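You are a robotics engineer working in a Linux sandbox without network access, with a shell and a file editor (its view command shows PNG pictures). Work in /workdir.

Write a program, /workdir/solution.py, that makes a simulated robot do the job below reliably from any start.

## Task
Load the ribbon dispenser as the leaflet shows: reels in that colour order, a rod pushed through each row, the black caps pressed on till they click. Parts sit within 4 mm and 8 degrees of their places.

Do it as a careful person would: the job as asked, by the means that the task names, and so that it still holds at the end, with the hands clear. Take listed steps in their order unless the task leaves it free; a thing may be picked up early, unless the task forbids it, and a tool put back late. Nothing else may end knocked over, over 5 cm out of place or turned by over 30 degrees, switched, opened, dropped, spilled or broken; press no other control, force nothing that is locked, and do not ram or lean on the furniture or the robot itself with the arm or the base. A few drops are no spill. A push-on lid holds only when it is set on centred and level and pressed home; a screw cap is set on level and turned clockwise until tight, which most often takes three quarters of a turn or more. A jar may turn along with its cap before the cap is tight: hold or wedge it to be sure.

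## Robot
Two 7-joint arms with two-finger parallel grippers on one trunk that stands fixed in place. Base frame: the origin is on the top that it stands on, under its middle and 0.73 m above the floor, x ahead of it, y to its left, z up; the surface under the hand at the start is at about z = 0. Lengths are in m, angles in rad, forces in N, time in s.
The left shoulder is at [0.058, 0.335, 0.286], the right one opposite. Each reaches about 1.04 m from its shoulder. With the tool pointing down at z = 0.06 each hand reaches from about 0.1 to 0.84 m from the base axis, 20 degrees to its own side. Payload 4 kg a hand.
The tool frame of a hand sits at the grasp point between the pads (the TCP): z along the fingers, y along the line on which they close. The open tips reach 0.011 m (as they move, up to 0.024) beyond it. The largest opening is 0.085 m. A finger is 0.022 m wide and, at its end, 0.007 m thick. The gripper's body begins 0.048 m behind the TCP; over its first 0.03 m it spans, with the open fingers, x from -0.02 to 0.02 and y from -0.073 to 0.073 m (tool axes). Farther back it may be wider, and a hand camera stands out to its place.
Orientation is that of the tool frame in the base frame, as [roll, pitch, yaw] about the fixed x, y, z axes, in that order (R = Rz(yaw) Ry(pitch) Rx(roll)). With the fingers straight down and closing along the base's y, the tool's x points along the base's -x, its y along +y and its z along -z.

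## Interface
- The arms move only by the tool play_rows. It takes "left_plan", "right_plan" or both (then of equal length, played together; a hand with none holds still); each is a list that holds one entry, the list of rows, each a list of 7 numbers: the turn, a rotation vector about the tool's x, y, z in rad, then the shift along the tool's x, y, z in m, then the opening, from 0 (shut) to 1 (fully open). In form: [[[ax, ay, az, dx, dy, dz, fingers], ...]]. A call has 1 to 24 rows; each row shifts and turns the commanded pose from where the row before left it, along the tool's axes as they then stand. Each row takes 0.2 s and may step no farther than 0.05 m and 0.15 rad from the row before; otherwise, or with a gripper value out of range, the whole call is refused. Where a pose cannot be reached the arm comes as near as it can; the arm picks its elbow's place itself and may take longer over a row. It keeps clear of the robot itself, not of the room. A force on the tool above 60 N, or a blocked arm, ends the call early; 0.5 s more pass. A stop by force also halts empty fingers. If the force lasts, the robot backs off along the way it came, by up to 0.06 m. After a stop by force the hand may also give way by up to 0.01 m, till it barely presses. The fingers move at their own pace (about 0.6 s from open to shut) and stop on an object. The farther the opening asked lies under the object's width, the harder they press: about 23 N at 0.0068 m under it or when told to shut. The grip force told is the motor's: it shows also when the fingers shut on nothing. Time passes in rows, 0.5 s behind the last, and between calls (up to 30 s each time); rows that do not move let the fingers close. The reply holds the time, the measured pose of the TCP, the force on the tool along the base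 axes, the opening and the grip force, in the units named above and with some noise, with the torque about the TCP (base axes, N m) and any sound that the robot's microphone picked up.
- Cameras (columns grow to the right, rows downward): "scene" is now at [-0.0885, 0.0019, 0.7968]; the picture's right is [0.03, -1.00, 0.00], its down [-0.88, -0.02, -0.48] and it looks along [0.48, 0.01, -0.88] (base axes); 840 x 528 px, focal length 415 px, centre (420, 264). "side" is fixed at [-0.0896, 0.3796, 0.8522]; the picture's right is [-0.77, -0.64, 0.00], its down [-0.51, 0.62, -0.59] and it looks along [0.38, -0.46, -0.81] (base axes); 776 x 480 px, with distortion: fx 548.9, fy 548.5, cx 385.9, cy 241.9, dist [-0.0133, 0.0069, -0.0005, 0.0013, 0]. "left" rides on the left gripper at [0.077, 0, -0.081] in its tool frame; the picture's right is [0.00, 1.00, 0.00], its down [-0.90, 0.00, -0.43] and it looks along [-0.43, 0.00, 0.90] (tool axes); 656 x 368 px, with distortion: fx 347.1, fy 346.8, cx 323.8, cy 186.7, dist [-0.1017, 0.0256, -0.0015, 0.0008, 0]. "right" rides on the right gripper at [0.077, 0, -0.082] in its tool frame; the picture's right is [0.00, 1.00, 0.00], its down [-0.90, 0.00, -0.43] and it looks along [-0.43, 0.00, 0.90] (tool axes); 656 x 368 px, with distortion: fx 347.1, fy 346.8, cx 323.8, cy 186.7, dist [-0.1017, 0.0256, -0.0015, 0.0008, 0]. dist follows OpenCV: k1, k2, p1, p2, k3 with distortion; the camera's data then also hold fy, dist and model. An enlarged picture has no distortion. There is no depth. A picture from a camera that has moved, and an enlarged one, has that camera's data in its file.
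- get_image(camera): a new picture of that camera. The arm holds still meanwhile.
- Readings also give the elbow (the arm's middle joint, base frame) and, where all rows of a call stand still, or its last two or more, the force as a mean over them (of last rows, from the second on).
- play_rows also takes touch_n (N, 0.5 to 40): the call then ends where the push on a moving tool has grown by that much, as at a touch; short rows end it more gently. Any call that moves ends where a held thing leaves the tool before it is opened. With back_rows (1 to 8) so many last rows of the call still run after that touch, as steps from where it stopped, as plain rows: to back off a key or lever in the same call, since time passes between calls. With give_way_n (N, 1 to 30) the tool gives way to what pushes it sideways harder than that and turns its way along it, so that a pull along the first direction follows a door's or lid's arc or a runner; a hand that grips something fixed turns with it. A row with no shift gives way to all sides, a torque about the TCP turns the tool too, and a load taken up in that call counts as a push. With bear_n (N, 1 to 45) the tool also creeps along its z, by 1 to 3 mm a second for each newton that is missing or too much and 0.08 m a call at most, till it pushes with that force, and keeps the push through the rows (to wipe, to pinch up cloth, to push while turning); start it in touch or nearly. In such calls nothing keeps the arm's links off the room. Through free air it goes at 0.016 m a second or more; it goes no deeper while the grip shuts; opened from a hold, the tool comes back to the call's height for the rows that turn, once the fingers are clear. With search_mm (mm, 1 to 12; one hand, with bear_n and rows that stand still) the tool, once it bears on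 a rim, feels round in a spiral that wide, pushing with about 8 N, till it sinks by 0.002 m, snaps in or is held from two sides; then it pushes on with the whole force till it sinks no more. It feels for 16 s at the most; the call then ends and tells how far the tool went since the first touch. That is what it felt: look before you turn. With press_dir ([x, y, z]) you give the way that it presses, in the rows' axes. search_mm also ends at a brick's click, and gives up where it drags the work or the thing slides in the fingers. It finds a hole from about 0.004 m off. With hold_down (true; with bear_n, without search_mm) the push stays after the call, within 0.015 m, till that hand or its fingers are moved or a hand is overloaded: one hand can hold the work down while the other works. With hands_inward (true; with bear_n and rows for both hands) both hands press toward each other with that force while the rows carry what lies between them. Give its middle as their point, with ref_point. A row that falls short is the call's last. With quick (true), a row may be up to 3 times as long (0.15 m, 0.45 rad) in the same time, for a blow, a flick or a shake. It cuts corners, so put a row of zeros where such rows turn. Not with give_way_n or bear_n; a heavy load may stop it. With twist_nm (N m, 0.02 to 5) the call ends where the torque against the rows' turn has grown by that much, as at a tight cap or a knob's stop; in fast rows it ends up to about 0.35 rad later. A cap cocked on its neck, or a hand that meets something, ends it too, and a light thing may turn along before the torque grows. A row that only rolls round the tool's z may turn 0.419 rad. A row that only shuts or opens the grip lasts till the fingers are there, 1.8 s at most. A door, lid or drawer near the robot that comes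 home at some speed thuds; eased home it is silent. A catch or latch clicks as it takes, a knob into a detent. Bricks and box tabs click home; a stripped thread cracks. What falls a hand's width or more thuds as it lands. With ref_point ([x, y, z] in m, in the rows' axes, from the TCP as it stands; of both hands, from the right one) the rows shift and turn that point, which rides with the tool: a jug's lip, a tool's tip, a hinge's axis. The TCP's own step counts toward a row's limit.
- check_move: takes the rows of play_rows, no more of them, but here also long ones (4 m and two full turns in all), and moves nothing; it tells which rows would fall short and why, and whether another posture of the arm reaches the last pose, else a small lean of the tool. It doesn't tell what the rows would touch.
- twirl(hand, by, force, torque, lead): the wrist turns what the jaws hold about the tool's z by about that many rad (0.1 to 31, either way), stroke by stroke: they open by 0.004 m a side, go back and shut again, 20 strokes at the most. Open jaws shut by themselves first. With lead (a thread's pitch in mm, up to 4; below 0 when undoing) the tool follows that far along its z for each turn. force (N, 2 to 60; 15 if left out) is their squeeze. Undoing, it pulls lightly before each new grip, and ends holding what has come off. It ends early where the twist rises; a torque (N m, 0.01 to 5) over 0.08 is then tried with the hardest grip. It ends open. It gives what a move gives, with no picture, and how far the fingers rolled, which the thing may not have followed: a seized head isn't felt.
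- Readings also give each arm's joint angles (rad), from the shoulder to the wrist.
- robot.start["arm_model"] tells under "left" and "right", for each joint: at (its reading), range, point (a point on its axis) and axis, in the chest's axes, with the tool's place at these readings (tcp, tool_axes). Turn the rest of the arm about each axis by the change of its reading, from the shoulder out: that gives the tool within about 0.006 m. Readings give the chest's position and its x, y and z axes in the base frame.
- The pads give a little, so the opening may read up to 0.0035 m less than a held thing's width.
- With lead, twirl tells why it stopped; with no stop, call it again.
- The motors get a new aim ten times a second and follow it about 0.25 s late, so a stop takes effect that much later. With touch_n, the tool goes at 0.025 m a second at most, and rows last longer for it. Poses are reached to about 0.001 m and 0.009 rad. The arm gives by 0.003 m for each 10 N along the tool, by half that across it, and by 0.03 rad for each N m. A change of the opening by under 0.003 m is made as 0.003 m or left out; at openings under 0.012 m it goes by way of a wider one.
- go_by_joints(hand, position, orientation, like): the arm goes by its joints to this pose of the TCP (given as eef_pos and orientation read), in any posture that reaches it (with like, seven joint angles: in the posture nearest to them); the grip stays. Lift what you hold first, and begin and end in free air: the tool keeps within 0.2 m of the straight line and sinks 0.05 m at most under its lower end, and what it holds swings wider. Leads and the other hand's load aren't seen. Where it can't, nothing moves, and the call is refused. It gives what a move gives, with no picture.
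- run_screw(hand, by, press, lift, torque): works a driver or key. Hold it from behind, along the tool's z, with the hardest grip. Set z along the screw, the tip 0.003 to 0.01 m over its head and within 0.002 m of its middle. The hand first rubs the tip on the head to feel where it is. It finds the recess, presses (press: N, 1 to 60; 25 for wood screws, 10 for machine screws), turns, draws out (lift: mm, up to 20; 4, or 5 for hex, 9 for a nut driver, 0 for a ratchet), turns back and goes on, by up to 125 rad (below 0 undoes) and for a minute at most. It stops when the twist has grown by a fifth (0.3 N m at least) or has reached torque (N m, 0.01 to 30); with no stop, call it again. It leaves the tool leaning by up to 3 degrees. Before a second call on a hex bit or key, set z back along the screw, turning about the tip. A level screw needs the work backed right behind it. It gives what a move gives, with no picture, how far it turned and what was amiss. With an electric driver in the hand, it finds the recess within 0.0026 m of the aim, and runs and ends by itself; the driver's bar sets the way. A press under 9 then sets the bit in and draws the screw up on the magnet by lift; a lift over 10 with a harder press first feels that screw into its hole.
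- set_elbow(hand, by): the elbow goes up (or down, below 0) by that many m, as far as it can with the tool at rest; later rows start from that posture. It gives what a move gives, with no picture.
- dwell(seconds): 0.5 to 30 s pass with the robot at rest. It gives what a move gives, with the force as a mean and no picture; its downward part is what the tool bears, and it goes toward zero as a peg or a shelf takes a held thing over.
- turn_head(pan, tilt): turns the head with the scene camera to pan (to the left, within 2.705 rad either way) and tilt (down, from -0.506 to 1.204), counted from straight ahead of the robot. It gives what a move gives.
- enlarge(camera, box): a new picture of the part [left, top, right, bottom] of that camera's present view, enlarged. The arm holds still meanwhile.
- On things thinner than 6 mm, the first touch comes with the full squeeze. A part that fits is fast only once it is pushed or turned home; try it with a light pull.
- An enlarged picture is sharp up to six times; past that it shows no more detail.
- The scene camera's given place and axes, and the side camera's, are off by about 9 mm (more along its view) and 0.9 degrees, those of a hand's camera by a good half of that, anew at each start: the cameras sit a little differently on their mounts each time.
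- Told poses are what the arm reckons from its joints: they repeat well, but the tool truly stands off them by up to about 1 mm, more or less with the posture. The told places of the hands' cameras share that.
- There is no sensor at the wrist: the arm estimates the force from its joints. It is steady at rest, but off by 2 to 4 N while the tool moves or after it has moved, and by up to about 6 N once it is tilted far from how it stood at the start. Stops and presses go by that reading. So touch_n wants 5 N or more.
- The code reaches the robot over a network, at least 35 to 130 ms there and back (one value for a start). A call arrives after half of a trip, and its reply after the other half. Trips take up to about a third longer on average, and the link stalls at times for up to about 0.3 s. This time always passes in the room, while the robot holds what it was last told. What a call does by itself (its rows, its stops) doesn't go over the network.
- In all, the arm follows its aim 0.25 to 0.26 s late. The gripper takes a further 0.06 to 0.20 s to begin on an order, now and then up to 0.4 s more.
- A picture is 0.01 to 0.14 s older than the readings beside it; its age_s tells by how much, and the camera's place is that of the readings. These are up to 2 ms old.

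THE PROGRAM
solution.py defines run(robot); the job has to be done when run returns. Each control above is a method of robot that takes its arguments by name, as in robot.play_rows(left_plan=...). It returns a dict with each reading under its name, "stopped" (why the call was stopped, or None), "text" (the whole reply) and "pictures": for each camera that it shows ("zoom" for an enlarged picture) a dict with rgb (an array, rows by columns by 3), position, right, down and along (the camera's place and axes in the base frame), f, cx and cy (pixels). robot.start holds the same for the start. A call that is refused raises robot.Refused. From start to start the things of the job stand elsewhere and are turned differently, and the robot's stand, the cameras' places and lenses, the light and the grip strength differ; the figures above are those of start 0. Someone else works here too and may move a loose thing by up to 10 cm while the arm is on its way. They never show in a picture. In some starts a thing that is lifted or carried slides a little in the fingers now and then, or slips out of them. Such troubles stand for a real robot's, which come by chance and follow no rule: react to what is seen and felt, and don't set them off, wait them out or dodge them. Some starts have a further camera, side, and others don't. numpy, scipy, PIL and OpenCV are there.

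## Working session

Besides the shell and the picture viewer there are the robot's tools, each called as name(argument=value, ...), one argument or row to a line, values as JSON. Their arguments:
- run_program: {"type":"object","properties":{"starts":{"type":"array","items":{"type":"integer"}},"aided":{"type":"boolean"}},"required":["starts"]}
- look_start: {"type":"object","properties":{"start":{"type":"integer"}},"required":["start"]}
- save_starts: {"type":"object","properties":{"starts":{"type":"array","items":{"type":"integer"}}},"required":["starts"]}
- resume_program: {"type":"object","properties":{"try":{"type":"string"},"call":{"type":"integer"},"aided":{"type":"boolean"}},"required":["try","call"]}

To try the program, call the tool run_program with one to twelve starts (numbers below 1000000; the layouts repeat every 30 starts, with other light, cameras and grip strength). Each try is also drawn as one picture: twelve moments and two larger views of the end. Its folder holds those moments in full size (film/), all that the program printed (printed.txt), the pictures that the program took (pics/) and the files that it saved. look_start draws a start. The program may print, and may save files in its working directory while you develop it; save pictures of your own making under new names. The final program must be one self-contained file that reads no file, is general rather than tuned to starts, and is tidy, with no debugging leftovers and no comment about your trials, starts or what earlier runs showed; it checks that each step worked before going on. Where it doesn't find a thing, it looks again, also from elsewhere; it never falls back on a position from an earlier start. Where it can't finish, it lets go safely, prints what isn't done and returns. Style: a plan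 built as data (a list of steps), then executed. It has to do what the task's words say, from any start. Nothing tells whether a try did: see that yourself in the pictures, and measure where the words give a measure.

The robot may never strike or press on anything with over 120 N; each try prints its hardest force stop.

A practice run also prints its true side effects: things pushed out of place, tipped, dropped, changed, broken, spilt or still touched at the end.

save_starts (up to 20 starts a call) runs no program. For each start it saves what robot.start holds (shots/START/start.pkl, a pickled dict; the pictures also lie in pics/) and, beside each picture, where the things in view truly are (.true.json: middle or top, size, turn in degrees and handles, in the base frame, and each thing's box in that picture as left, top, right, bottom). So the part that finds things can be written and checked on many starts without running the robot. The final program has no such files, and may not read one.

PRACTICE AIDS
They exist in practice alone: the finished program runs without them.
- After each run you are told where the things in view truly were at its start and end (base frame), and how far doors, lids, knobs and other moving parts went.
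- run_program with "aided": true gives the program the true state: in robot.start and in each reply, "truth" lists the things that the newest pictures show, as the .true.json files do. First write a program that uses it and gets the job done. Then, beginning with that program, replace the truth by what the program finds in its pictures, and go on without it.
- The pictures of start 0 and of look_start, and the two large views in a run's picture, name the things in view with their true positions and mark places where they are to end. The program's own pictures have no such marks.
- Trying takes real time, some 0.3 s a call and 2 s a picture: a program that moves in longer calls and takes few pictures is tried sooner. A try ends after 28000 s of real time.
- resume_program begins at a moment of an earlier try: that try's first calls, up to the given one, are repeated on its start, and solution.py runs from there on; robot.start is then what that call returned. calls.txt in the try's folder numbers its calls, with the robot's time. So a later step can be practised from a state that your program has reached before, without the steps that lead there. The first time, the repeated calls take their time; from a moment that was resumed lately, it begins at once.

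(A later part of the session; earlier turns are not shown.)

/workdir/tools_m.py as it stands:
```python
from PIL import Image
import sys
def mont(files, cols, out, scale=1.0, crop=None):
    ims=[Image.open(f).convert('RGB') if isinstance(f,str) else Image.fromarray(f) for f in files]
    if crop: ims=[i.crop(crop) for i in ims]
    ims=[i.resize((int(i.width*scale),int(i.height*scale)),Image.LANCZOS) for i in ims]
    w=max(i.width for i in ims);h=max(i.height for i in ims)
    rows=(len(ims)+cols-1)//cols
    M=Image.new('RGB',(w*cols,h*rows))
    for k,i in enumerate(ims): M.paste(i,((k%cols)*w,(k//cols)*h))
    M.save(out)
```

run_program(
  starts=[31022,31055,31088,31121,31154,31187,31220,31253,31286,31319],
)

```text
start 31022: the program ran to its end; ended at 645 s after 374 calls; force stops 0; side effects: none; picture: runs/046_start31022/film.png
truly, at the start (base frame, m): green ribbon reel middle [0.242, 0.296, 0.036], turned 0.0 degrees; teal ribbon reel middle [0.337, 0.14, 0.036], turned 0.0 degrees; blue ribbon reel middle [0.242, 0.192, 0.036], turned 0.0 degrees; purple ribbon reel middle [0.337, 0.244, 0.036], turned 0.0 degrees; wooden rod middle [0.203, -0.238, 0.027], turned -157.0 degrees; pink ribbon reel middle [0.242, 0.244, 0.036], turned 0.0 degrees; red ribbon reel middle [0.337, 0.296, 0.036], turned 0.0 degrees; orange ribbon reel middle [0.242, 0.14, 0.036], turned 0.0 degrees; yellow ribbon reel middle [0.337, 0.192, 0.036], turned 0.0 degrees; wooden rod middle [0.161, -0.238, 0.027], turned -157.0 degrees; black end cap middle [0.172, 0.104, 0.022], turned 0.0 degrees; black end cap middle [0.172, 0.159, 0.022], turned 0.0 degrees; ribbon leaflet middle [0.558, 0.0, 0.133], turned -89.0 degrees; ribbon dispenser middle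 [0.285, -0.02, 0.036], turned -90.0 degrees; ribbon work board middle [0.275, -0.02, 0.013], turned -90.0 degrees
truly, at the end (base frame, m): green ribbon reel middle [0.244, 0.028, 0.042], turned -180.0 degrees; teal ribbon reel middle [0.245, -0.004, 0.042], turned 0.0 degrees; blue ribbon reel middle [0.246, -0.036, 0.042], turned 0.0 degrees; purple ribbon reel middle [0.246, -0.068, 0.042], turned 0.0 degrees; wooden rod middle [0.325, -0.025, 0.041], turned -180.0 degrees; pink ribbon reel middle [0.324, 0.028, 0.042], turned 180.0 degrees; red ribbon reel middle [0.325, -0.004, 0.042], turned 0.0 degrees; orange ribbon reel middle [0.324, -0.036, 0.042], turned 0.0 degrees; yellow ribbon reel middle [0.325, -0.068, 0.042], turned 0.0 degrees; wooden rod middle [0.245, -0.025, 0.041], turned -180.0 degrees; black end cap middle [0.244, 0.063, 0.041], turned 0.0 degrees; black end cap middle [0.324, 0.064, 0.041], turned 180.0 degrees
orange reel of the far row: the orange reel needs a better grip
Done: the dispenser is loaded.

start 31055: the program ran to its end; ended at 555 s after 345 calls; force stops 0; side effects: none; picture: runs/046_start31055/film.png
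truly, at the start (base frame, m): green ribbon reel middle [0.292, 0.346, 0.036], turned 0.0 degrees; teal ribbon reel middle [0.387, 0.19, 0.036], turned 0.0 degrees; blue ribbon reel middle [0.292, 0.242, 0.036], turned 0.0 degrees; purple ribbon reel middle [0.387, 0.294, 0.036], turned 0.0 degrees; wooden rod middle [0.253, -0.188, 0.027], turned -157.0 degrees; pink ribbon reel middle [0.292, 0.294, 0.036], turned 0.0 degrees; red ribbon reel middle [0.387, 0.346, 0.036], turned 0.0 degrees; orange ribbon reel middle [0.292, 0.19, 0.036], turned 0.0 degrees; yellow ribbon reel middle [0.387, 0.242, 0.036], turned 0.0 degrees; wooden rod middle [0.211, -0.188, 0.027], turned -157.0 degrees; black end cap middle [0.222, 0.154, 0.022], turned 0.0 degrees; black end cap middle [0.222, 0.209, 0.022], turned 0.0 degrees; ribbon dispenser middle [0.335, 0.03, 0.036], turned -90.0 degrees; ribbon leaflet middle [0.601, 0.055, 0.133], turned -89.0 degrees; ribbon work board middle [0.325, 0.03, 0.013], turned -90.0 degrees
truly, at the end (base frame, m): green ribbon reel middle [0.295, 0.079, 0.042], turned 0.0 degrees; teal ribbon reel middle [0.296, 0.047, 0.042], turned 0.0 degrees; blue ribbon reel middle [0.294, 0.014, 0.042], turned 0.0 degrees; purple ribbon reel middle [0.294, -0.017, 0.042], turned 0.0 degrees; wooden rod middle [0.375, 0.024, 0.041], turned -180.0 degrees; pink ribbon reel middle [0.374, 0.078, 0.042], turned -180.0 degrees; red ribbon reel middle [0.376, 0.046, 0.042], turned 0.0 degrees; orange ribbon reel middle [0.376, 0.015, 0.042], turned 0.0 degrees; yellow ribbon reel middle [0.376, -0.017, 0.042], turned 0.0 degrees; wooden rod middle [0.295, 0.024, 0.041], turned -180.0 degrees; black end cap middle [0.295, 0.113, 0.041], turned 0.0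 degrees; black end cap middle [0.375, 0.113, 0.041], turned 0.0 degrees
Done: the dispenser is loaded.

start 31088: the program ran to its end; ended at 600 s after 376 calls; force stops 0; side effects: none; picture: runs/046_start31088/film.png
truly, at the start (base frame, m): green ribbon reel middle [0.292, 0.246, 0.036], turned 0.0 degrees; teal ribbon reel middle [0.387, 0.09, 0.036], turned 0.0 degrees; blue ribbon reel middle [0.292, 0.142, 0.036], turned 0.0 degrees; purple ribbon reel middle [0.387, 0.194, 0.036], turned 0.0 degrees; wooden rod middle [0.253, -0.287, 0.027], turned -157.0 degrees; pink ribbon reel middle [0.292, 0.194, 0.036], turned 0.0 degrees; red ribbon reel middle [0.387, 0.246, 0.036], turned 0.0 degrees; orange ribbon reel middle [0.292, 0.09, 0.036], turned 0.0 degrees; yellow ribbon reel middle [0.387, 0.142, 0.036], turned 0.0 degrees; wooden rod middle [0.211, -0.288, 0.027], turned -157.0 degrees; black end cap middle [0.222, 0.054, 0.022], turned 0.0 degrees; black end cap middle [0.222, 0.109, 0.022], turned 0.0 degrees; ribbon leaflet middle [0.59, -0.088, 0.133], turned -89.0 degrees; ribbon dispenser middle [0.335, -0.07, 0.036], turned -90.0 degrees; ribbon work board middle [0.325, -0.07, 0.013], turned -90.0 degrees
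truly, at the end (base frame, m): green ribbon reel middle [0.296, -0.021, 0.042], turned 0.0 degrees; teal ribbon reel middle [0.296, -0.054, 0.042], turned 0.0 degrees; blue ribbon reel middle [0.295, -0.086, 0.042], turned 0.0 degrees; purple ribbon reel middle [0.295, -0.118, 0.042], turned 0.0 degrees; wooden rod middle [0.375, -0.076, 0.041], turned -180.0 degrees; pink ribbon reel middle [0.376, -0.021, 0.042], turned 0.0 degrees; red ribbon reel middle [0.376, -0.054, 0.042], turned 0.0 degrees; orange ribbon reel middle [0.375, -0.085, 0.042], turned 0.0 degrees; yellow ribbon reel middle [0.376, -0.117, 0.042], turned 0.0 degrees; wooden rod middle [0.295, -0.075, 0.041], turned -180.0 degrees; black end cap middle [0.375, 0.013, 0.041], turned 0.0 degrees; black end cap middle [0.295, 0.014, 0.041], turned 0.0 degrees
black cap of the far row: the fingers did not shut on the black cap as they should
Done: the dispenser is loaded.

start 31121: the program ran to its end; ended at 595 s after 348 calls; force stops 0; side effects: none; picture: runs/046_start31121/film.png
truly, at the start (base frame, m): green ribbon reel middle [0.242, 0.296, 0.036], turned 0.0 degrees; teal ribbon reel middle [0.337, 0.14, 0.036], turned 0.0 degrees; blue ribbon reel middle [0.242, 0.192, 0.036], turned 0.0 degrees; purple ribbon reel middle [0.337, 0.244, 0.036], turned 0.0 degrees; wooden rod middle [0.203, -0.238, 0.027], turned -157.0 degrees; pink ribbon reel middle [0.242, 0.244, 0.036], turned 0.0 degrees; red ribbon reel middle [0.337, 0.296, 0.036], turned 0.0 degrees; orange ribbon reel middle [0.242, 0.14, 0.036], turned 0.0 degrees; yellow ribbon reel middle [0.337, 0.192, 0.036], turned 0.0 degrees; wooden rod middle [0.161, -0.238, 0.027], turned -157.0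 degrees; black end cap middle [0.172, 0.104, 0.022], turned 0.0 degrees; black end cap middle [0.172, 0.159, 0.022], turned 0.0 degrees; ribbon leaflet middle [0.532, -0.029, 0.133], turned -89.0 degrees; ribbon dispenser middle [0.285, -0.02, 0.036], turned -90.0 degrees; ribbon work board middle [0.275, -0.02, 0.013], turned -90.0 degrees
truly, at the end (base frame, m): green ribbon reel middle [0.244, 0.029, 0.042], turned -180.0 degrees; teal ribbon reel middle [0.244, -0.004, 0.042], turned 0.0 degrees; blue ribbon reel middle [0.245, -0.035, 0.042], turned 0.0 degrees; purple ribbon reel middle [0.245, -0.067, 0.042], turned 0.0 degrees; wooden rod middle [0.324, -0.026, 0.041], turned -180.0 degrees; pink ribbon reel middle [0.324, 0.029, 0.042], turned -180.0 degrees; red ribbon reel middle [0.323, -0.004, 0.042], turned 0.0 degrees; orange ribbon reel middle [0.325, -0.035, 0.042], turned 0.0 degrees; yellow ribbon reel middle [0.325, -0.067, 0.042], turned 0.0 degrees; wooden rod middle [0.244, -0.025, 0.041], turned -180.0 degrees; black end cap middle [0.324, 0.063, 0.041], turned 1.0 degrees; black end cap middle [0.244, 0.064, 0.041], turned 0.0 degrees
Done: the dispenser is loaded.

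start 31154: the program ran to its end; ended at 577 s after 355 calls; force stops 0; side effects: none; picture: runs/046_start31154/film.png
truly, at the start (base frame, m): green ribbon reel middle [0.242, 0.296, 0.036], turned 0.0 degrees; teal ribbon reel middle [0.337, 0.14, 0.036], turned 0.0 degrees; blue ribbon reel middle [0.242, 0.192, 0.036], turned 0.0 degrees; purple ribbon reel middle [0.337, 0.244, 0.036], turned 0.0 degrees; wooden rod middle [0.203, -0.238, 0.027], turned -157.0 degrees; pink ribbon reel middle [0.242, 0.244, 0.036], turned 0.0 degrees; red ribbon reel middle [0.337, 0.296, 0.036], turned 0.0 degrees; orange ribbon reel middle [0.242, 0.14, 0.036], turned 0.0 degrees; yellow ribbon reel middle [0.337, 0.192, 0.036], turned 0.0 degrees; wooden rod middle [0.161, -0.238, 0.027], turned -157.0 degrees; black end cap middle [0.172, 0.104, 0.022], turned 0.0 degrees; black end cap middle [0.172, 0.159, 0.022], turned 0.0 degrees; ribbon leaflet middle [0.556, -0.02, 0.133], turned -88.0 degrees; ribbon dispenser middle [0.285, -0.02, 0.036], turned -90.0 degrees; ribbon work board middle [0.275, -0.02, 0.013], turned -90.0 degrees
truly, at the end (base frame, m): green ribbon reel middle [0.244, 0.029, 0.042], turned -180.0 degrees; teal ribbon reel middle [0.246, -0.003, 0.042], turned 0.0 degrees; blue ribbon reel middle [0.244, -0.035, 0.042], turned 180.0 degrees; purple ribbon reel middle [0.246, -0.067, 0.042], turned 0.0 degrees; wooden rod middle [0.325, -0.025, 0.041], turned -180.0 degrees; pink ribbon reel middle [0.325, 0.029, 0.042], turned 180.0 degrees; red ribbon reel middle [0.326, -0.003, 0.042], turned 0.0 degrees; orange ribbon reel middle [0.326, -0.035, 0.042], turned 0.0 degrees; yellow ribbon reel middle [0.326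, -0.067, 0.042], turned 0.0 degrees; wooden rod middle [0.245, -0.025, 0.041], turned 180.0 degrees; black end cap middle [0.245, 0.064, 0.041], turned 0.0 degrees; black end cap middle [0.325, 0.064, 0.041], turned 0.0 degrees
yellow reel of the far row: the yellow reel isn't seen in its place
Done: the dispenser is loaded.

start 31187: the program ran to its end; ended at 608 s after 356 calls; force stops 0; side effects: none; picture: runs/046_start31187/film.png
truly, at the start (base frame, m): green ribbon reel middle [0.242, 0.296, 0.036], turned 0.0 degrees; teal ribbon reel middle [0.337, 0.14, 0.036], turned 0.0 degrees; blue ribbon reel middle [0.242, 0.192, 0.036], turned 0.0 degrees; purple ribbon reel middle [0.337, 0.244, 0.036], turned 0.0 degrees; wooden rod middle [0.203, -0.238, 0.027], turned -157.0 degrees; pink ribbon reel middle [0.242, 0.244, 0.036], turned 0.0 degrees; red ribbon reel middle [0.337, 0.296, 0.036], turned 0.0 degrees; orange ribbon reel middle [0.242, 0.14, 0.036], turned 0.0 degrees; yellow ribbon reel middle [0.337, 0.192, 0.036], turned 0.0 degrees; wooden rod middle [0.161, -0.238, 0.027], turned -157.0 degrees; black end cap middle [0.172, 0.104, 0.022], turned 0.0 degrees; black end cap middle [0.172, 0.159, 0.022], turned 0.0 degrees; ribbon leaflet middle [0.553, 0.059, 0.133], turned -90.0 degrees; ribbon dispenser middle [0.285, -0.02, 0.036], turned -90.0 degrees; ribbon work board middle [0.275, -0.02, 0.013], turned -90.0 degrees
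truly, at the end (base frame, m): green ribbon reel middle [0.243, 0.029, 0.042], turned -180.0 degrees; teal ribbon reel middle [0.244, -0.004, 0.042], turned 0.0 degrees; blue ribbon reel middle [0.245, -0.036, 0.042], turned 0.0 degrees; purple ribbon reel middle [0.245, -0.067, 0.042], turned 0.0 degrees; wooden rod middle [0.324, -0.025, 0.041], turned -180.0 degrees; pink ribbon reel middle [0.324, 0.029, 0.042], turned -180.0 degrees; red ribbon reel middle [0.325, -0.003, 0.042], turned 0.0 degrees; orange ribbon reel middle [0.324, -0.036, 0.042], turned 0.0 degrees; yellow ribbon reel middle [0.324, -0.067, 0.042], turned 0.0 degrees; wooden rod middle [0.244, -0.025, 0.041], turned -180.0 degrees; black end cap middle [0.324, 0.064, 0.041], turned 0.0 degrees; black end cap middle [0.244, 0.064, 0.041], turned 0.0 degrees
Done: the dispenser is loaded.

start 31220: the program ran to its end; ended at 721 s after 421 calls; force stops 0; side effects: none; picture: runs/046_start31220/film.png
truly, at the start (base frame, m): green ribbon reel middle [0.292, 0.346, 0.036], turned 0.0 degrees; teal ribbon reel middle [0.387, 0.19, 0.036], turned 0.0 degrees; blue ribbon reel middle [0.292, 0.242, 0.036], turned 0.0 degrees; purple ribbon reel middle [0.387, 0.294, 0.036], turned 0.0 degrees; wooden rod middle [0.253, -0.187, 0.027], turned -157.0 degrees; pink ribbon reel middle [0.292, 0.294, 0.036], turned 0.0 degrees; red ribbon reel middle [0.387, 0.346, 0.036], turned 0.0 degrees; orange ribbon reel middle [0.292, 0.19, 0.036], turned 0.0 degrees; yellow ribbon reel middle [0.387, 0.242, 0.036], turned 0.0 degrees; wooden rod middle [0.211, -0.188, 0.027], turned -157.0 degrees; black end cap middle [0.222, 0.154, 0.022], turned 0.0 degrees; black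 end cap middle [0.222, 0.209, 0.022], turned 0.0 degrees; ribbon dispenser middle [0.335, 0.03, 0.036], turned -90.0 degrees; ribbon work board middle [0.325, 0.03, 0.013], turned -90.0 degrees; ribbon leaflet middle [0.587, 0.106, 0.133], turned -88.0 degrees
truly, at the end (base frame, m): green ribbon reel middle [0.294, 0.079, 0.042], turned -180.0 degrees; teal ribbon reel middle [0.296, 0.047, 0.042], turned 0.0 degrees; blue ribbon reel middle [0.296, 0.015, 0.042], turned 0.0 degrees; purple ribbon reel middle [0.295, -0.017, 0.042], turned 0.0 degrees; wooden rod middle [0.375, 0.025, 0.041], turned -180.0 degrees; pink ribbon reel middle [0.374, 0.079, 0.042], turned -180.0 degrees; red ribbon reel middle [0.375, 0.047, 0.042], turned 0.0 degrees; orange ribbon reel middle [0.375, 0.015, 0.042], turned 0.0 degrees; yellow ribbon reel middle [0.375, -0.017, 0.042], turned 0.0 degrees; wooden rod middle [0.295, 0.025, 0.041], turned 180.0 degrees; black end cap middle [0.375, 0.114, 0.041], turned 0.0 degrees; black end cap middle [0.295, 0.114, 0.041], turned 0.0 degrees
black cap of the far row: the fingers did not shut on the black cap as they should
black cap of the far row: the black cap needs a better grip
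Done: the dispenser is loaded.

start 31253: the program ran to its end; ended at 608 s after 378 calls; force stops 0; side effects: none; picture: runs/046_start31253/film.png
truly, at the start (base frame, m): green ribbon reel middle [0.292, 0.346, 0.036], turned 0.0 degrees; teal ribbon reel middle [0.387, 0.19, 0.036], turned 0.0 degrees; blue ribbon reel middle [0.292, 0.242, 0.036], turned 0.0 degrees; purple ribbon reel middle [0.387, 0.294, 0.036], turned 0.0 degrees; wooden rod middle [0.253, -0.187, 0.027], turned -157.0 degrees; pink ribbon reel middle [0.292, 0.294, 0.036], turned 0.0 degrees; red ribbon reel middle [0.387, 0.346, 0.036], turned 0.0 degrees; orange ribbon reel middle [0.292, 0.19, 0.036], turned 0.0 degrees; yellow ribbon reel middle [0.387, 0.242, 0.036], turned 0.0 degrees; wooden rod middle [0.211, -0.188, 0.027], turned -157.0 degrees; black end cap middle [0.222, 0.154, 0.022], turned 0.0 degrees; black end cap middle [0.222, 0.209, 0.022], turned 0.0 degrees; ribbon dispenser middle [0.335, 0.03, 0.036], turned -90.0 degrees; ribbon leaflet middle [0.594, 0.041, 0.133], turned -92.0 degrees; ribbon work board middle [0.325, 0.03, 0.013], turned -90.0 degrees
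truly, at the end (base frame, m): green ribbon reel middle [0.295, 0.078, 0.042], turned 0.0 degrees; teal ribbon reel middle [0.295, 0.046, 0.042], turned 0.0 degrees; blue ribbon reel middle [0.295, 0.014, 0.042], turned 0.0 degrees; purple ribbon reel middle [0.295, -0.018, 0.042], turned 0.0 degrees; wooden rod middle [0.375, 0.024, 0.041], turned -180.0 degrees; pink ribbon reel middle [0.374, 0.078, 0.042], turned -180.0 degrees; red ribbon reel middle [0.376, 0.046, 0.042], turned 0.0 degrees; orange ribbon reel middle [0.375, 0.014, 0.042], turned 0.0 degrees; yellow ribbon reel middle [0.375, -0.017, 0.042], turned 0.0 degrees; wooden rod middle [0.294, 0.023, 0.041], turned -180.0 degrees; black end cap middle [0.294, 0.112, 0.041], turned 0.0 degrees; black end cap middle [0.374, 0.112, 0.041], turned 127.0 degrees
wood rod of the far row: the shaft's edges can't be made out
Done: the dispenser is loaded.

start 31286: the program ran to its end; ended at 580 s after 344 calls; force stops 0; side effects: none; picture: runs/046_start31286/film.png
truly, at the start (base frame, m): green ribbon reel middle [0.292, 0.296, 0.036], turned 0.0 degrees; teal ribbon reel middle [0.387, 0.14, 0.036], turned 0.0 degrees; blue ribbon reel middle [0.292, 0.192, 0.036], turned 0.0 degrees; purple ribbon reel middle [0.387, 0.244, 0.036], turned 0.0 degrees; wooden rod middle [0.253, -0.238, 0.027], turned -157.0 degrees; pink ribbon reel middle [0.292, 0.244, 0.036], turned 0.0 degrees; red ribbon reel middle [0.387, 0.296, 0.036], turned 0.0 degrees; orange ribbon reel middle [0.292, 0.14, 0.036], turned 0.0 degrees; yellow ribbon reel middle [0.387, 0.192, 0.036], turned 0.0 degrees; wooden rod middle [0.211, -0.238, 0.027], turned -157.0 degrees; black end cap middle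 [0.222, 0.104, 0.022], turned 0.0 degrees; black end cap middle [0.222, 0.159, 0.022], turned 0.0 degrees; ribbon dispenser middle [0.335, -0.02, 0.036], turned -90.0 degrees; ribbon leaflet middle [0.588, -0.086, 0.133], turned -90.0 degrees; ribbon work board middle [0.325, -0.02, 0.013], turned -90.0 degrees
truly, at the end (base frame, m): green ribbon reel middle [0.294, 0.029, 0.042], turned 180.0 degrees; teal ribbon reel middle [0.295, -0.003, 0.042], turned 0.0 degrees; blue ribbon reel middle [0.296, -0.035, 0.042], turned 0.0 degrees; purple ribbon reel middle [0.295, -0.067, 0.042], turned 0.0 degrees; wooden rod middle [0.375, -0.025, 0.041], turned -180.0 degrees; pink ribbon reel middle [0.376, 0.029, 0.042], turned 0.0 degrees; red ribbon reel middle [0.376, -0.003, 0.042], turned 0.0 degrees; orange ribbon reel middle [0.376, -0.035, 0.042], turned 0.0 degrees; yellow ribbon reel middle [0.376, -0.067, 0.042], turned 0.0 degrees; wooden rod middle [0.295, -0.026, 0.041], turned 180.0 degrees; black end cap middle [0.295, 0.063, 0.041], turned 0.0 degrees; black end cap middle [0.375, 0.064, 0.041], turned 180.0 degrees
Done: the dispenser is loaded.

start 31319: the program ran to its end; ended at 578 s after 351 calls; force stops 0; side effects: none; picture: runs/046_start31319/film.png
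truly, at the start (base frame, m): green ribbon reel middle [0.242, 0.296, 0.036], turned 0.0 degrees; teal ribbon reel middle [0.337, 0.14, 0.036], turned 0.0 degrees; blue ribbon reel middle [0.242, 0.192, 0.036], turned 0.0 degrees; purple ribbon reel middle [0.337, 0.244, 0.036], turned 0.0 degrees; wooden rod middle [0.203, -0.238, 0.027], turned -157.0 degrees; pink ribbon reel middle [0.242, 0.244, 0.036], turned 0.0 degrees; red ribbon reel middle [0.337, 0.296, 0.036], turned 0.0 degrees; orange ribbon reel middle [0.242, 0.14, 0.036], turned 0.0 degrees; yellow ribbon reel middle [0.337, 0.192, 0.036], turned 0.0 degrees; wooden rod middle [0.161, -0.238, 0.027], turned -157.0 degrees; black end cap middle [0.172, 0.104, 0.022], turned 0.0 degrees; black end cap middle [0.172, 0.159, 0.022], turned 0.0 degrees; ribbon leaflet middle [0.554, -0.055, 0.133], turned -88.0 degrees; ribbon dispenser middle [0.285, -0.02, 0.036], turned -90.0 degrees; ribbon work board middle [0.275, -0.02, 0.013], turned -90.0 degrees
truly, at the end (base frame, m): green ribbon reel middle [0.244, 0.029, 0.042], turned 180.0 degrees; teal ribbon reel middle [0.246, -0.003, 0.042], turned 0.0 degrees; blue ribbon reel middle [0.245, -0.035, 0.042], turned -180.0 degrees; purple ribbon reel middle [0.246, -0.067, 0.042], turned 0.0 degrees; wooden rod middle [0.325, -0.025, 0.041], turned -180.0 degrees; pink ribbon reel middle [0.324, 0.029, 0.042], turned 180.0 degrees; red ribbon reel middle [0.326, -0.003, 0.042], turned 0.0 degrees; orange ribbon reel middle [0.326, -0.035, 0.042], turned 0.0 degrees; yellow ribbon reel middle [0.326, -0.067, 0.042], turned 0.0 degrees; wooden rod middle [0.245, -0.025, 0.041], turned -180.0 degrees; black end cap middle [0.325, 0.064, 0.041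], turned 0.0 degrees; black end cap middle [0.245, 0.064, 0.041], turned 0.0 degrees
Done: the dispenser is loaded.
```

```bash
cd /workdir && python3 rep.py 046 | cut -c1-170; p(){ echo "== $1"; sed -n "/STEP $2 try 1/,/$3/p" runs/046_start$1/log.txt | grep -v -E "shows_done.*True|fit " | cut -c1-150; }; p 31022 "orange reel of the far row" "try 2"; p 31088 "black cap of the far row" "check_hold"; p 31220 "black cap of the far row" "try 3"; p 31154 "yellow reel of the far row" "STEP orange"; p 31253 "wood rod of the far row" "try 2"
```

```text
046_start31022 insp 59-73 62-65 62-69 hold 60-65 - 56-57 done 42 49 - F0 feelF1 fit 71 86 73 82 snap 15.0 16.5 calls 374 t 644.1 real 592
     STRAIGHTEN call 223 left [1.11, -0.12, 1.23, 1.72, 0.11, 1.46, 1.68]
046_start31055 insp 63-71 61-63 66-68 hold 60-67 - 56-56 done 41 50 - F0 feelF0 fit 57 80 72 85 snap 16.8 16.7 calls 345 t 554.4 real 523
046_start31088 insp 56-70 59-62 33-60 hold 59-65 - 49-51 done 37 45 - F0 feelF0 fit 33 81 79 82 snap 18.8 19.6 calls 376 t 599.7 real 579
     STRAIGHTEN call 278 left [1.14, -0.12, 1.25, 1.72, 0.12, 1.46, 1.67]
046_start31121 insp 57-65 62-63 57-59 hold 54-63 - 54-56 done 38 48 - F0 feelF0 fit 33 79 71 81 snap 19.8 15.8 calls 348 t 594.5 real 544
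046_start31154 insp 56-63 62-62 59-65 hold 51-62 - 51-54 done 37 49 - F1 feelF0 fit 46 82 75 77 snap 22.6 20.7 calls 355 t 576.4 real 580
046_start31187 insp 60-70 62-62 56-67 hold 56-65 - 53-55 done 43 50 - F0 feelF1 fit 50 84 73 83 snap 18.5 17.4 calls 356 t 607.2 real 587
046_start31220 insp 57-65 64-64 32-68 hold 54-64 - 54-63 done 42 50 - F0 feelF1 fit 31 84 79 82 snap 23.8 20.1 calls 421 t 720.5 real 675
046_start31253 insp 60-71 64-65 62-66 hold 55-66 - 53-55 done 41 51 - F0 feelF1 fit 71 85 85 88 snap 18.6 16.5 calls 378 t 608.3 real 601
046_start31286 insp 53-66 62-63 60-61 hold 53-63 - 55-57 done 38 47 - F0 feelF0 fit 56 83 78 73 snap 20.2 18.5 calls 344 t 579.6 real 531
046_start31319 insp 56-67 62-64 55-57 hold 61-72 - 55-56 done 41 42 - F0 feelF0 fit 72 80 70 82 snap 20.2 21.9 calls 351 t 578.2 real 569
     STRAIGHTEN call 198 left [1.32, -0.24, 1.29, 1.73, 0.24, 1.48, 1.51]
== 31022
STEP orange reel of the far row try 1 call 59 t 112.3 real 103 cpu 18
   inspect [61, 64] orange reel score 0.67 at [241.4 140.6  35.8] axis [0.0, 1.0, 0.0] 
   GRASP orange reel axis [-1.0, -0.0, -0.0] tilt 0.00 room 11.3
   feel left 67 calls 1 True [-0.2 -0.2  0.5] F [-0.5  0.4 -2.3] w 65.9
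   check_hold [72] orange reel score 0.62 at [323.7 -35.6 103.9] axis [-0.01, 1.0, 0.01] 
PRINT orange reel of the far row: the orange reel needs a better grip
   check_hold [74] orange reel score 0.61 at [324.2 -35.3 134.2] axis [-0.01, 1.0, 0.0] 
   feel left 76 calls 3 False [ 0.5 -0.1 10.8] F [-1.  -0.5  1. ] w 46.6
STEP orange reel of the far row try 2 call 85 t 155.2 real 133 cpu 24
== 31088
STEP black cap of the far row try 1 call 258 t 406.1 real 332 cpu 58
   sightings [259, 260] black cap 0.52[218  53  28] 0.49[218 108  28] 0.42[265 -25  28] 0.40[285 -43  28]
   sightings [259, 260] black cap 0.50[218  53  28] 0.50[218 108  28] 0.42[265 -25  28] 0.40[285 -43  28]
   inspect [264, 268] black cap score 0.59 at [222.2  54.3  20.1] axis [0.01, -1.0, 0.01] 
   GRASP black cap axis [1.0, -0.0, -0.0] tilt 0.01 room 6.1
   feel left 271 calls 1 True [ 0.  -0.3 -0.5] F [ 1.1 -0.7  1.5] w 34.4
PRINT black cap of the far row: the fingers did not shut on the black cap as they should
   STRAIGHTEN call 278 left [1.14, -0.12, 1.25, 1.72, 0.12, 1.46, 1.67]
STEP black cap of the far row try 2 call 280 t 450.8 real 388 cpu 73
   inspect [284, 288] black cap score 0.33 at [218.6  52.9  12.2] axis [-0.02, 0.96, 0.29] 
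   sightings [289] black cap 0.47[229 -28  28] 0.29[224  47  28]
   inspect [292, 296] black cap score 0.60 at [226.7 -27.7  20.4] axis [0.17, -0.98, 0.03] 
   GRASP black cap axis [1.0, -0.0, -0.0] tilt 0.03 room 0.9
   feel left 299 calls 1 True [-0.1 -0.5  0.2] F [ 0.5 -0.2  0.4] w 34.1
   feel right 306 calls 1 True [0.4 0.3 0.3] F [-1.3  0.3  1.1] w 0.0
   feel right 307 calls 1 True [-0.2 -3.1  0.2] F [ 0.  -1.5 -0.2] w 0.0
   check_hold [309] black cap score 0.49 at [376.1  47.2  41.9] axis [0.01, -1.0, 0.06] 
== 31220
STEP black cap of the far row try 1 call 256 t 431.0 real 330 cpu 57
   sightings [257, 258] black cap 0.60[217 154  28] 0.53[217 208  28] 0.42[284  36  28] 0.40[284  62  28]
   sightings [257, 258] black cap 0.62[217 154  28] 0.53[218 208  28] 0.42[284  29  28] 0.40[284  62  28]
   inspect [262, 266] black cap score 0.63 at [221.2 154.8  20. ] axis [-0.01, -1.0, 0.03] 
   GRASP black cap axis [1.0, -0.0, -0.0] tilt 0.10 room 3.7
   feel left 269 calls 1 True [-0.3  0.2  0.1] F [-3.2  2.7  1.6] w 33.6
PRINT black cap of the far row: the fingers did not shut on the black cap as they should
STEP black cap of the far row try 2 call 277 t 473.6 real 397 cpu 73
   inspect [281, 285] black cap score 0.32 at [217.4 154.4  12.1] axis [-0.02, 0.97, 0.25] 
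   sightings [286] black cap 0.52[223 104  28] 0.39[223 188  28] 0.32[280 188  28] 0.31[324 185  28]
   inspect [289, 293] black cap score 0.48 at [221.  104.8  19.1] axis [-0.29, 0.96, 0.05] 
   GRASP black cap axis [-1.0, 0.0, -0.0] tilt 0.11 room 1.2
   feel left 296 calls 1 True [-0.2  0.   0.8] F [-1.7  1.5 -0.4] w 33.6
   feel right 305 calls 1 True [ 0.2  0.2 -0.2] F [-0.3 -0.1  1.8] w 0.0
   feel right 306 calls 1 True [ 0.1 -5.5  0.2] F [-0.6 -1.6  1.7] w 0.0
   check_hold [308] black cap score 0.55 at [374.3 149.6  41.9] axis [0.0, 0.99, 0.11] 
PRINT black cap of the far row: the black cap needs a better grip
   check_hold [315] black cap score 0.63 at [374.6 150.4  72.9] axis [0.0, 0.99, 0.1] 
   feel left 317 calls 3 False [-0.   0.2 11.4] F [-1.6  1.2 -1.3] w 19.5
STEP black cap of the far row try 3 call 327 t 559.0 real 473 cpu 84
== 31154
STEP yellow reel of the far row try 1 call 39 t 64.2 real 90 cpu 15
   inspect [42, 45] yellow reel score 0.58 at [337.3 191.1  35.3] axis [-0.0, -1.0, 0.0] 
   GRASP yellow reel axis [1.0, 0.0, -0.0] tilt 0.00 room 11.6
   feel left 48 calls 1 True [ 0.  -0.5  0. ] F [-0.8  0.6  0.8] w 66.5
   check_hold [54] yellow reel score 0.56 at [326.  -68.4  96.1] axis [-0.0, -1.0, -0.01] 
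   feel left 56 calls 1 True [ 0.6 -0.3  1.2] F [1.8 1.2 0.9] w 47.5
   shows_done 59 left yellow reel False 0.37 0.49
PRINT yellow reel of the far row: the yellow reel isn't seen in its place
STEP orange reel of the far row try 1 call 65 t 114.9 real 117 cpu 19
== 31253
STEP wood rod of the far row try 1 call 196 t 318.2 real 277 cpu 46
   inspect [198, 201] wood rod score 0.64 at [ 252.9 -187.7   25. ] axis [0.01, 1.0, 0.05] 
   GRASP wood rod axis [1.0, 0.0, -0.0] tilt 0.21 room 3.4
   feel right 204 calls 1 True [ 0.6 -0.1  0.3] F [-1.   1.   1.1] w 16.8
   GAUGE failed 212 the shaft's edges can't be made out
PRINT wood rod of the far row: the shaft's edges can't be made out
   gauge 217 hold [50.3 -0.  19.1] -0.002 -> [50.3 -0.  17.6] -0.001  tilt 89.9
   feel right 219 calls 3 False [ 0.2  0.1 11.4] F [-0.2  0.3  2.5] w 7.6
STEP wood rod of the far row try 2 call 227 t 359.9 real 317 cpu 55
```

```bash
cd /workdir; ls; wc -l parts/*.py; ls runs 2>/dev/null | tail -5; cat dbg.py
```

```text
cal.pkl
cal0.npy
capset.py
capz.py
collect2.py
core.py
dbg.py
ds.py
e1.py
e10.py
e2.py
e3.py
e4.py
e5.py
e6.py
e7.py
e8.py
e9.py
ed.py
exp_tail.py
final_v1.py
fit0.py
harness.py
lib0.py
lint.py
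mk.py
mkres.py
mock.py
model.txt
o1.txt
o2.txt
parts
parts_bak_0645
parts_bak_v1
pics
rep.py
runs
shots
solution.py
src
start0
t1.py
t10.py
t11.py
t12.py
t13.py
t14.py
t2.py
t20.py
t21.py
t22.py
t23.py
t24.py
t25.py
t26.py
t27.py
t28.py
t29.py
t3.py
t30.py
t31.py
t32.py
t33.py
t34.py
t35.py
t36.py
t37.py
t38.py
t39.py
t4.py
t5.py
t6.py
t7.py
t8.py
t9.py
tools_m.py
v
v.png
   90 parts/a_base.py
  176 parts/b_view.py
  157 parts/c_dispenser.py
  211 parts/d_parts.py
   61 parts/e_leaflet.py
  292 parts/f_arm.py
  296 parts/g_bench.py
  455 parts/h_job.py
 1738 total
046_start31187
046_start31220
046_start31253
046_start31286
046_start31319
from core import *
from tools_m import mont
def draw(part,view,size=260,like=False,pad=1.5):
    o=Outline(part.kind,part.colour,view,part.centre); uv,n,m,sh,bo=o.trace(np.r_[part.centre,part.axis][None])
    c=view.project(part.centre); r=part.kind.reach*view.scale(part.centre)*(pad if part.kind.name!='rod' else 1.1); k=size/2/r
    M=np.array([[k,0,size/2-k*c[0]],[0,k,size/2-k*c[1]]])
    src=np.dstack([norm(o.image[...,:2])*400]*2+[o.image[...,2]*255]) if like else 255*(view.rgb/255)**.75
    im=np.ascontiguousarray(np.clip(cv2.warpAffine(np.float32(src),M,(size,size),flags=cv2.INTER_CUBIC),0,255).astype(np.uint8))
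    for p,s,b in zip(uv[0],sh[0],bo[0]):
        if s: cv2.circle(im,tuple(int(x*16) for x in M@[*p,1]),16,(0,255,0) if b else (255,255,0),-1,cv2.LINE_AA,4)
    return im
import json,pickle,glob
from PIL import Image
from functools import lru_cache
@lru_cache(None)
def callmap(run):
    L=[l.split() for l in open(f'/workdir/runs/{run}/calls.txt') if l.strip()[:1].isdigit()]
    F=sorted((f for f in glob.glob(f'/workdir/runs/{run}/pics/*.png') if not f.split('/')[-1].startswith('000_')),key=lambda f:int(f.split('/')[-1].split('_')[0]))
    N=[int(l[0]) for l in L if l[3] in('get_image','enlarge')]; assert len(F)>=len(N)-1,(len(F),len(N))
    return dict(zip(N,F))
def pic(run,n):
    f=callmap(run)[n]; d=json.load(open(f[:-3]+'json')); d['rgb']=np.array(Image.open(f).convert('RGB')); return d
KINDS=dict(reel=REEL,rod=ROD,cap=CAP)
def recs(run): return pickle.load(open(f'/workdir/runs/{run}/records.pkl','rb'))
def views_of(run,r): return [View(pic(run,n[0]),Camera(n[1],m,g)) for n,m,g in r['views']]
def seen_of(r): return Part(KINDS[r['kind']],r['colour'],*r['seen'])
np.set_printoptions(precision=1,suppress=True,linewidth=200)
```

```bash
cd /workdir; cat parts/a_base.py parts/b_view.py
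```

```text
"""Load the ribbon dispenser: reels in the leaflet's order, two rods, two caps.

Lengths are in metres and angles in radians. The dispenser's frame has its origin on the
table under its middle, x away from the robot and y along the rods, from head to cap.
"""
from contextlib import suppress
from dataclasses import dataclass, field, replace
from functools import cache, partial
from itertools import product, zip_longest
from typing import Callable, NamedTuple

import cv2
import numpy as np
from scipy.optimize import linear_sum_assignment
from scipy.spatial.transform import Rotation

X, Y, Z = np.eye(3)
RANDOM = np.random.default_rng(0)


class Trouble(Exception):
    """An action did not come out as meant; the step may be tried again."""


# ---------------------------------------------------------------- geometry

def turn(vector):
    return Rotation.from_rotvec(vector).as_matrix()


def rotvec(matrix):
    return Rotation.from_matrix(matrix).as_rotvec()


def norm(v):
    return np.sqrt(np.einsum("...i,...i", v, v))


def unit(v):
    return v / (norm(v)[..., None] + 1e-12)


def flat(v):
    return v * [1, 1, 0]


def heading(angle):
    return np.array([np.cos(angle), np.sin(angle), 0.0])


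def angle_between(a, b):
    return np.arccos(np.clip(unit(a) @ unit(b), -1, 1))


def angle_about(axis, a, b):
    return np.arctan2(np.cross(a, b) @ axis, a @ b)


def frame(x, z=-Z):
    """Axes with this x, and z as near to the given one as it can be."""
    x = unit(x)
    z = unit(z - (z @ x) * x)
    return np.column_stack([x, np.cross(z, x), z])


def swing(a, b):
    """The shortest rotation that takes direction a to direction b."""
    return turn(unit(np.cross(a, b)) * angle_between(a, b))


def box(x, y, z):
    return np.sort([x, y, z], axis=1).T


def box_distance(points, boxes):
    """Signed distance of each point from the nearest of the boxes."""
    out = np.maximum(boxes[:, 0] - points[:, None], points[:, None] - boxes[:, 1])
    return (norm(np.maximum(out, 0)) + np.minimum(out.max(2), 0)).min(1)


def hidden(points, eye, boxes):
    """Which of the points a box hides from the eye."""
    ray = eye - points + 1e-9
    start = points + 0.0008 * unit(ray)
    near = (boxes[:, 0] + 1e-4 - start[:, None]) / ray[:, None]
    far = (boxes[:, 1] - 1e-4 - start[:, None]) / ray[:, None]
    enter, leave = np.minimum(near, far).max(2), np.maximum(near, far).min(2)
    return ((leave > np.maximum(enter, 0)) & (enter < 1)).any(1)


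# ---------------------------------------------------------------- pictures

def sample(image, uv):
    """Bilinear values of an image at pixel places of any shape; zero outside it."""
    points = np.asarray(uv, np.float32).reshape(-1, 2)
    grid = np.resize(points, (len(points) // 1024 + 1, 1024, 2))
    values = cv2.remap(image, grid, None, cv2.INTER_LINEAR)
    return values.reshape(-1, *image.shape[2:])[:len(points)].reshape(uv.shape[:-1] + image.shape[2:])


def blur(image, sigma):
    return cv2.GaussianBlur(image, (0, 0), sigma)


def peaks(score, count, apart):
    """The highest places of a map as (value, row, column), at least so many cells apart."""
    score, found = score.copy(), []
    for _ in range(count):
        row, column = np.unravel_index(np.argmax(score), score.shape)
        found.append((score[row, column], row, column))
        cv2.circle(score, (int(column), int(row)), apart, float(score.min()), -1)
    return found


def climb(score, states, spread, levels, tidy=lambda states: states):
    """Improves the best of many states by random steps, ever smaller on ever sharper pictures."""
    for coarseness, keep in levels:
        values = score(states, coarseness)
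        best = np.argsort(-values)[:keep]
        states, values = states[best], values[best]
        shape = (len(states), max(6, 400 // len(states)))
        for _ in range(6):
            steps = RANDOM.normal(size=(*shape, len(spread))) * RANDOM.uniform(0.2, 1.3, (*shape, 1))
            tries = tidy((states[:, None] + coarseness * spread * steps).reshape(-1, len(spread)))
            scores = np.column_stack([values, score(tries, coarseness).reshape(shape)])
            tries = np.concatenate([states[:, None], tries.reshape(*shape, -1)], 1)
            states, values = tries[np.arange(len(states)), scores.argmax(1)], scores.max(1)
    return states[np.argmax(values)], values.max()


# Colours as (red against blue, green against both) in logarithms, counted from a dull grey,
# and the least share of that which is left in shade or sheen.
TINT_AXES, DULL = np.float32(unit(np.array([[1, 0, -1], [-1, 2, -1]])).T), np.float32([0.03, -0.08])
RIBBONS = {"red": (0.47, -0.35), "orange": (0.69, 0.11), "yellow": (0.63, 0.36), "green": (-0.15, 0.51),
           "teal": (-0.66, 0.42), "blue": (-0.68, 0.04), "purple": (-0.30, -0.28), "pink": (0.08, -0.22)}
PALETTE = {**{name: (tint, 0.7) for name, tint in RIBBONS.items()},
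           "wood": ((0.27, 0.09), 0.9), "table": ((0.08, 0.08), 0), "board": ((-0.12, 0), 0)}


def colour_tables():
    """For each colour, how likely it is at each place of the plane of tints."""
    tints = np.stack(np.meshgrid(*[np.linspace(-2, 2, 401)] * 2), -1)
    odds = {}
    for name, (tint, least) in PALETTE.items():
        share = np.clip(tints @ tint / np.dot(tint, tint), least, 1.8 if name in RIBBONS else 1.2)
        odds[name] = (1 + (norm(tints - share[..., None] * tint) / 0.08) ** 2) ** -4
    return {name: np.float32(value / sum(odds.values())) for name, value in odds.items()}


COLOURS = colour_tables()


@dataclass
class Camera:
    """What is learnt about a camera: how it sits off its told place, and its picture of grey."""
    name: str
    mount: np.ndarray = field(default_factory=lambda: np.zeros(6))
    grey: np.ndarray = field(default_factory=lambda: np.ones(3))


class View:
    """One picture, freed of distortion, and the geometry of the camera that took it."""

    def __init__(self, picture, camera):
        self.camera = camera
        self.told_eye = np.array(picture["position"], float)
        u, _, vt = np.linalg.svd(np.array([picture[k] for k in ("right", "down", "along")], float).T)
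        self.told_axes = u @ vt
        self.focal = float(picture["f"])
        self.centre = np.array([picture["cx"], picture["cy"]], float) - 0.5
        self.rgb = np.asarray(picture["rgb"], np.float32)
        if np.any(picture.get("dist", 0)):
            told, plain = (np.array([[self.focal, 0, self.centre[0]], [0, f, self.centre[1]], [0, 0, 1]])
                           for f in (picture["fy"], self.focal))
            self.rgb = cv2.undistort(self.rgb, told, np.array(picture["dist"], float), None, plain)
        self.tone = blur(np.sqrt(self.rgb + 4), 0.9)
        self.size = np.array(self.rgb.shape[1::-1])

    @property
    def eye(self):
        return self.told_eye + self.told_axes @ self.camera.mount[:3]

    @property
    def axes(self):
        return self.told_axes @ turn(self.camera.mount[3:])

    def project(self, points):
        local = (points - self.eye) @ self.axes
        return local[..., :2] / np.maximum(local[..., 2:], 0.005) * self.focal + self.centre

    def ray(self, uv):
        return unit(self.axes @ [*(uv - self.centre) / self.focal, 1])

    def on_level(self, uv, z):
        ray = self.ray(uv)
        return self.eye + ray * (z - self.eye[2]) / min(ray[2], -0.01)

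    def crisp_edges(self, point, spread):
        """Thin edges as vectors at twice their normal's angle, without soft shadows and the board's lines.

        Those lines are taken to spread by that many pixels in the picture.
        """
        size = 2 * int(0.00055 * self.scale(point) + spread / 2 + 0.5) + 1
        tone = cv2.morphologyEx(self.tone, cv2.MORPH_OPEN, np.ones((size, size), np.uint8))
        slopes = [cv2.Sobel(tone, -1, *order) / 8 for order in ((1, 0), (0, 1))]
        ridge = cv2.Canny(*(np.int16(100 * slope) for slope in slopes), 5, 10, L2gradient=True) > 0
        gx, gy = (slope - blur(slope, 3) for slope in slopes)
        doubled = np.dstack([(gx * gx - gy * gy).sum(2), 2 * (gx * gy).sum(2)])
        return doubled * (ridge / (norm(doubled) + 0.03))[..., None]

    def tint_and_shade(self):
        light = np.log((blur(self.rgb, 1.0) + 3) / np.float32(self.camera.grey))
        return light @ TINT_AXES - DULL, light.max(2)

    def likeness(self, colour, point):
        """Up to 1, how much each pixel has that colour. Black is what is darker than its surroundings there."""
        tint, shade = self.tint_and_shade()
        if colour != "black":
            return sample(COLOURS[colour], 200 + 100 * tint) * np.clip(shade + 2.6, 0, 1)
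        shrink = min(1, 500 / self.scale(point))
        small = cv2.resize(np.uint8(np.clip(160 + 40 * shade, 0, 255)), None, fx=shrink, fy=shrink)
        around = (np.float32(cv2.resize(cv2.medianBlur(small, 31), tuple(self.size))) - 160) / 40
        coloured = (1 - sample(COLOURS["table"] + COLOURS["board"], 200 + 100 * tint)) * np.clip(shade + 2, 0, 1)
        return np.clip((around - shade - 0.05) / 0.5, 0, 1) - 2 * coloured

    def inside(self, uv, margin=3):
        return ((uv >= margin) & (uv <= self.size - 1 - margin)).all(-1)

    def scale(self, point):
        """Pixels per metre at that point."""
        return self.focal / ((point - self.eye) @ self.axes[:, 2])

    def best_outline(self, outlines, normal, span):
        """Of many outlines of a bright thing, spread over that span, the one that fits best."""
        light, out = blur(self.tone.mean(2), max(1, span / 20)), max(1.5, span / 12) * normal
        drop = sample(light, outlines - out) - sample(light, outlines + out)
        return outlines[np.argmax((np.tanh(drop) * self.inside(outlines, 6)).sum(1))]

    def nearest_edges(self, uv, normal, span):
        """For each place, the offset of the best edge along its normal, and whether there is one."""
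        steps = np.arange(-span - 1, span + 1.01, 0.5)
        tangent = normal[:, ::-1] * [-1, 1]
        line = uv[:, None] + steps[:, None] * normal[:, None]
        profile = sum(sample(self.tone, line + k * tangent[:, None]) for k in range(-2, 3)) / 5
        slope, steps = norm(profile[:, 2:] - profile[:, :-2]), steps[1:-1]
        best = np.clip(np.argmax(slope * np.exp(-0.5 * (steps / span) ** 2), 1), 1, len(steps) - 2)
        a, b, c = (slope[np.arange(len(uv)), best + k] for k in (-1, 0, 1))
        offset = steps[best] + 0.25 * np.clip((a - c) / np.minimum(a - 2 * b + c, -1e-6), -2, 2)
        return offset, (b >= np.maximum(a, c)) & (b > 0.2)

    def gauge(self, point, way, radius):
        """Moves a point of a round shaft's axis along its ray, to where the shaft is as wide as it is seen."""
        line, across = point + np.linspace(-0.004, 0.004, 15)[:, None] * way, unit(np.cross(way, point - self.eye))
        left, right = (self.project(line + side * radius * across) for side in (-1, 1))
        (a, found_a), (b, found_b) = (self.nearest_edges(uv, unit(right - left), 45) for uv in (left, right))
        if np.mean(found_a & found_b) < 0.6:
            raise Trouble("the shaft's edges can't be made out")
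        return self.eye + (point - self.eye) / np.median(1 + (b - a) / norm(right - left))


def plane_grid(origin, u, v, half_u, half_v, cell):
    """Points of a plane, rows along u and columns along v."""
    a, b = np.arange(-half_u, half_u, cell), np.arange(-half_v, half_v, cell)
    return origin + a[:, None, None] * u + b[None, :, None] * v
```

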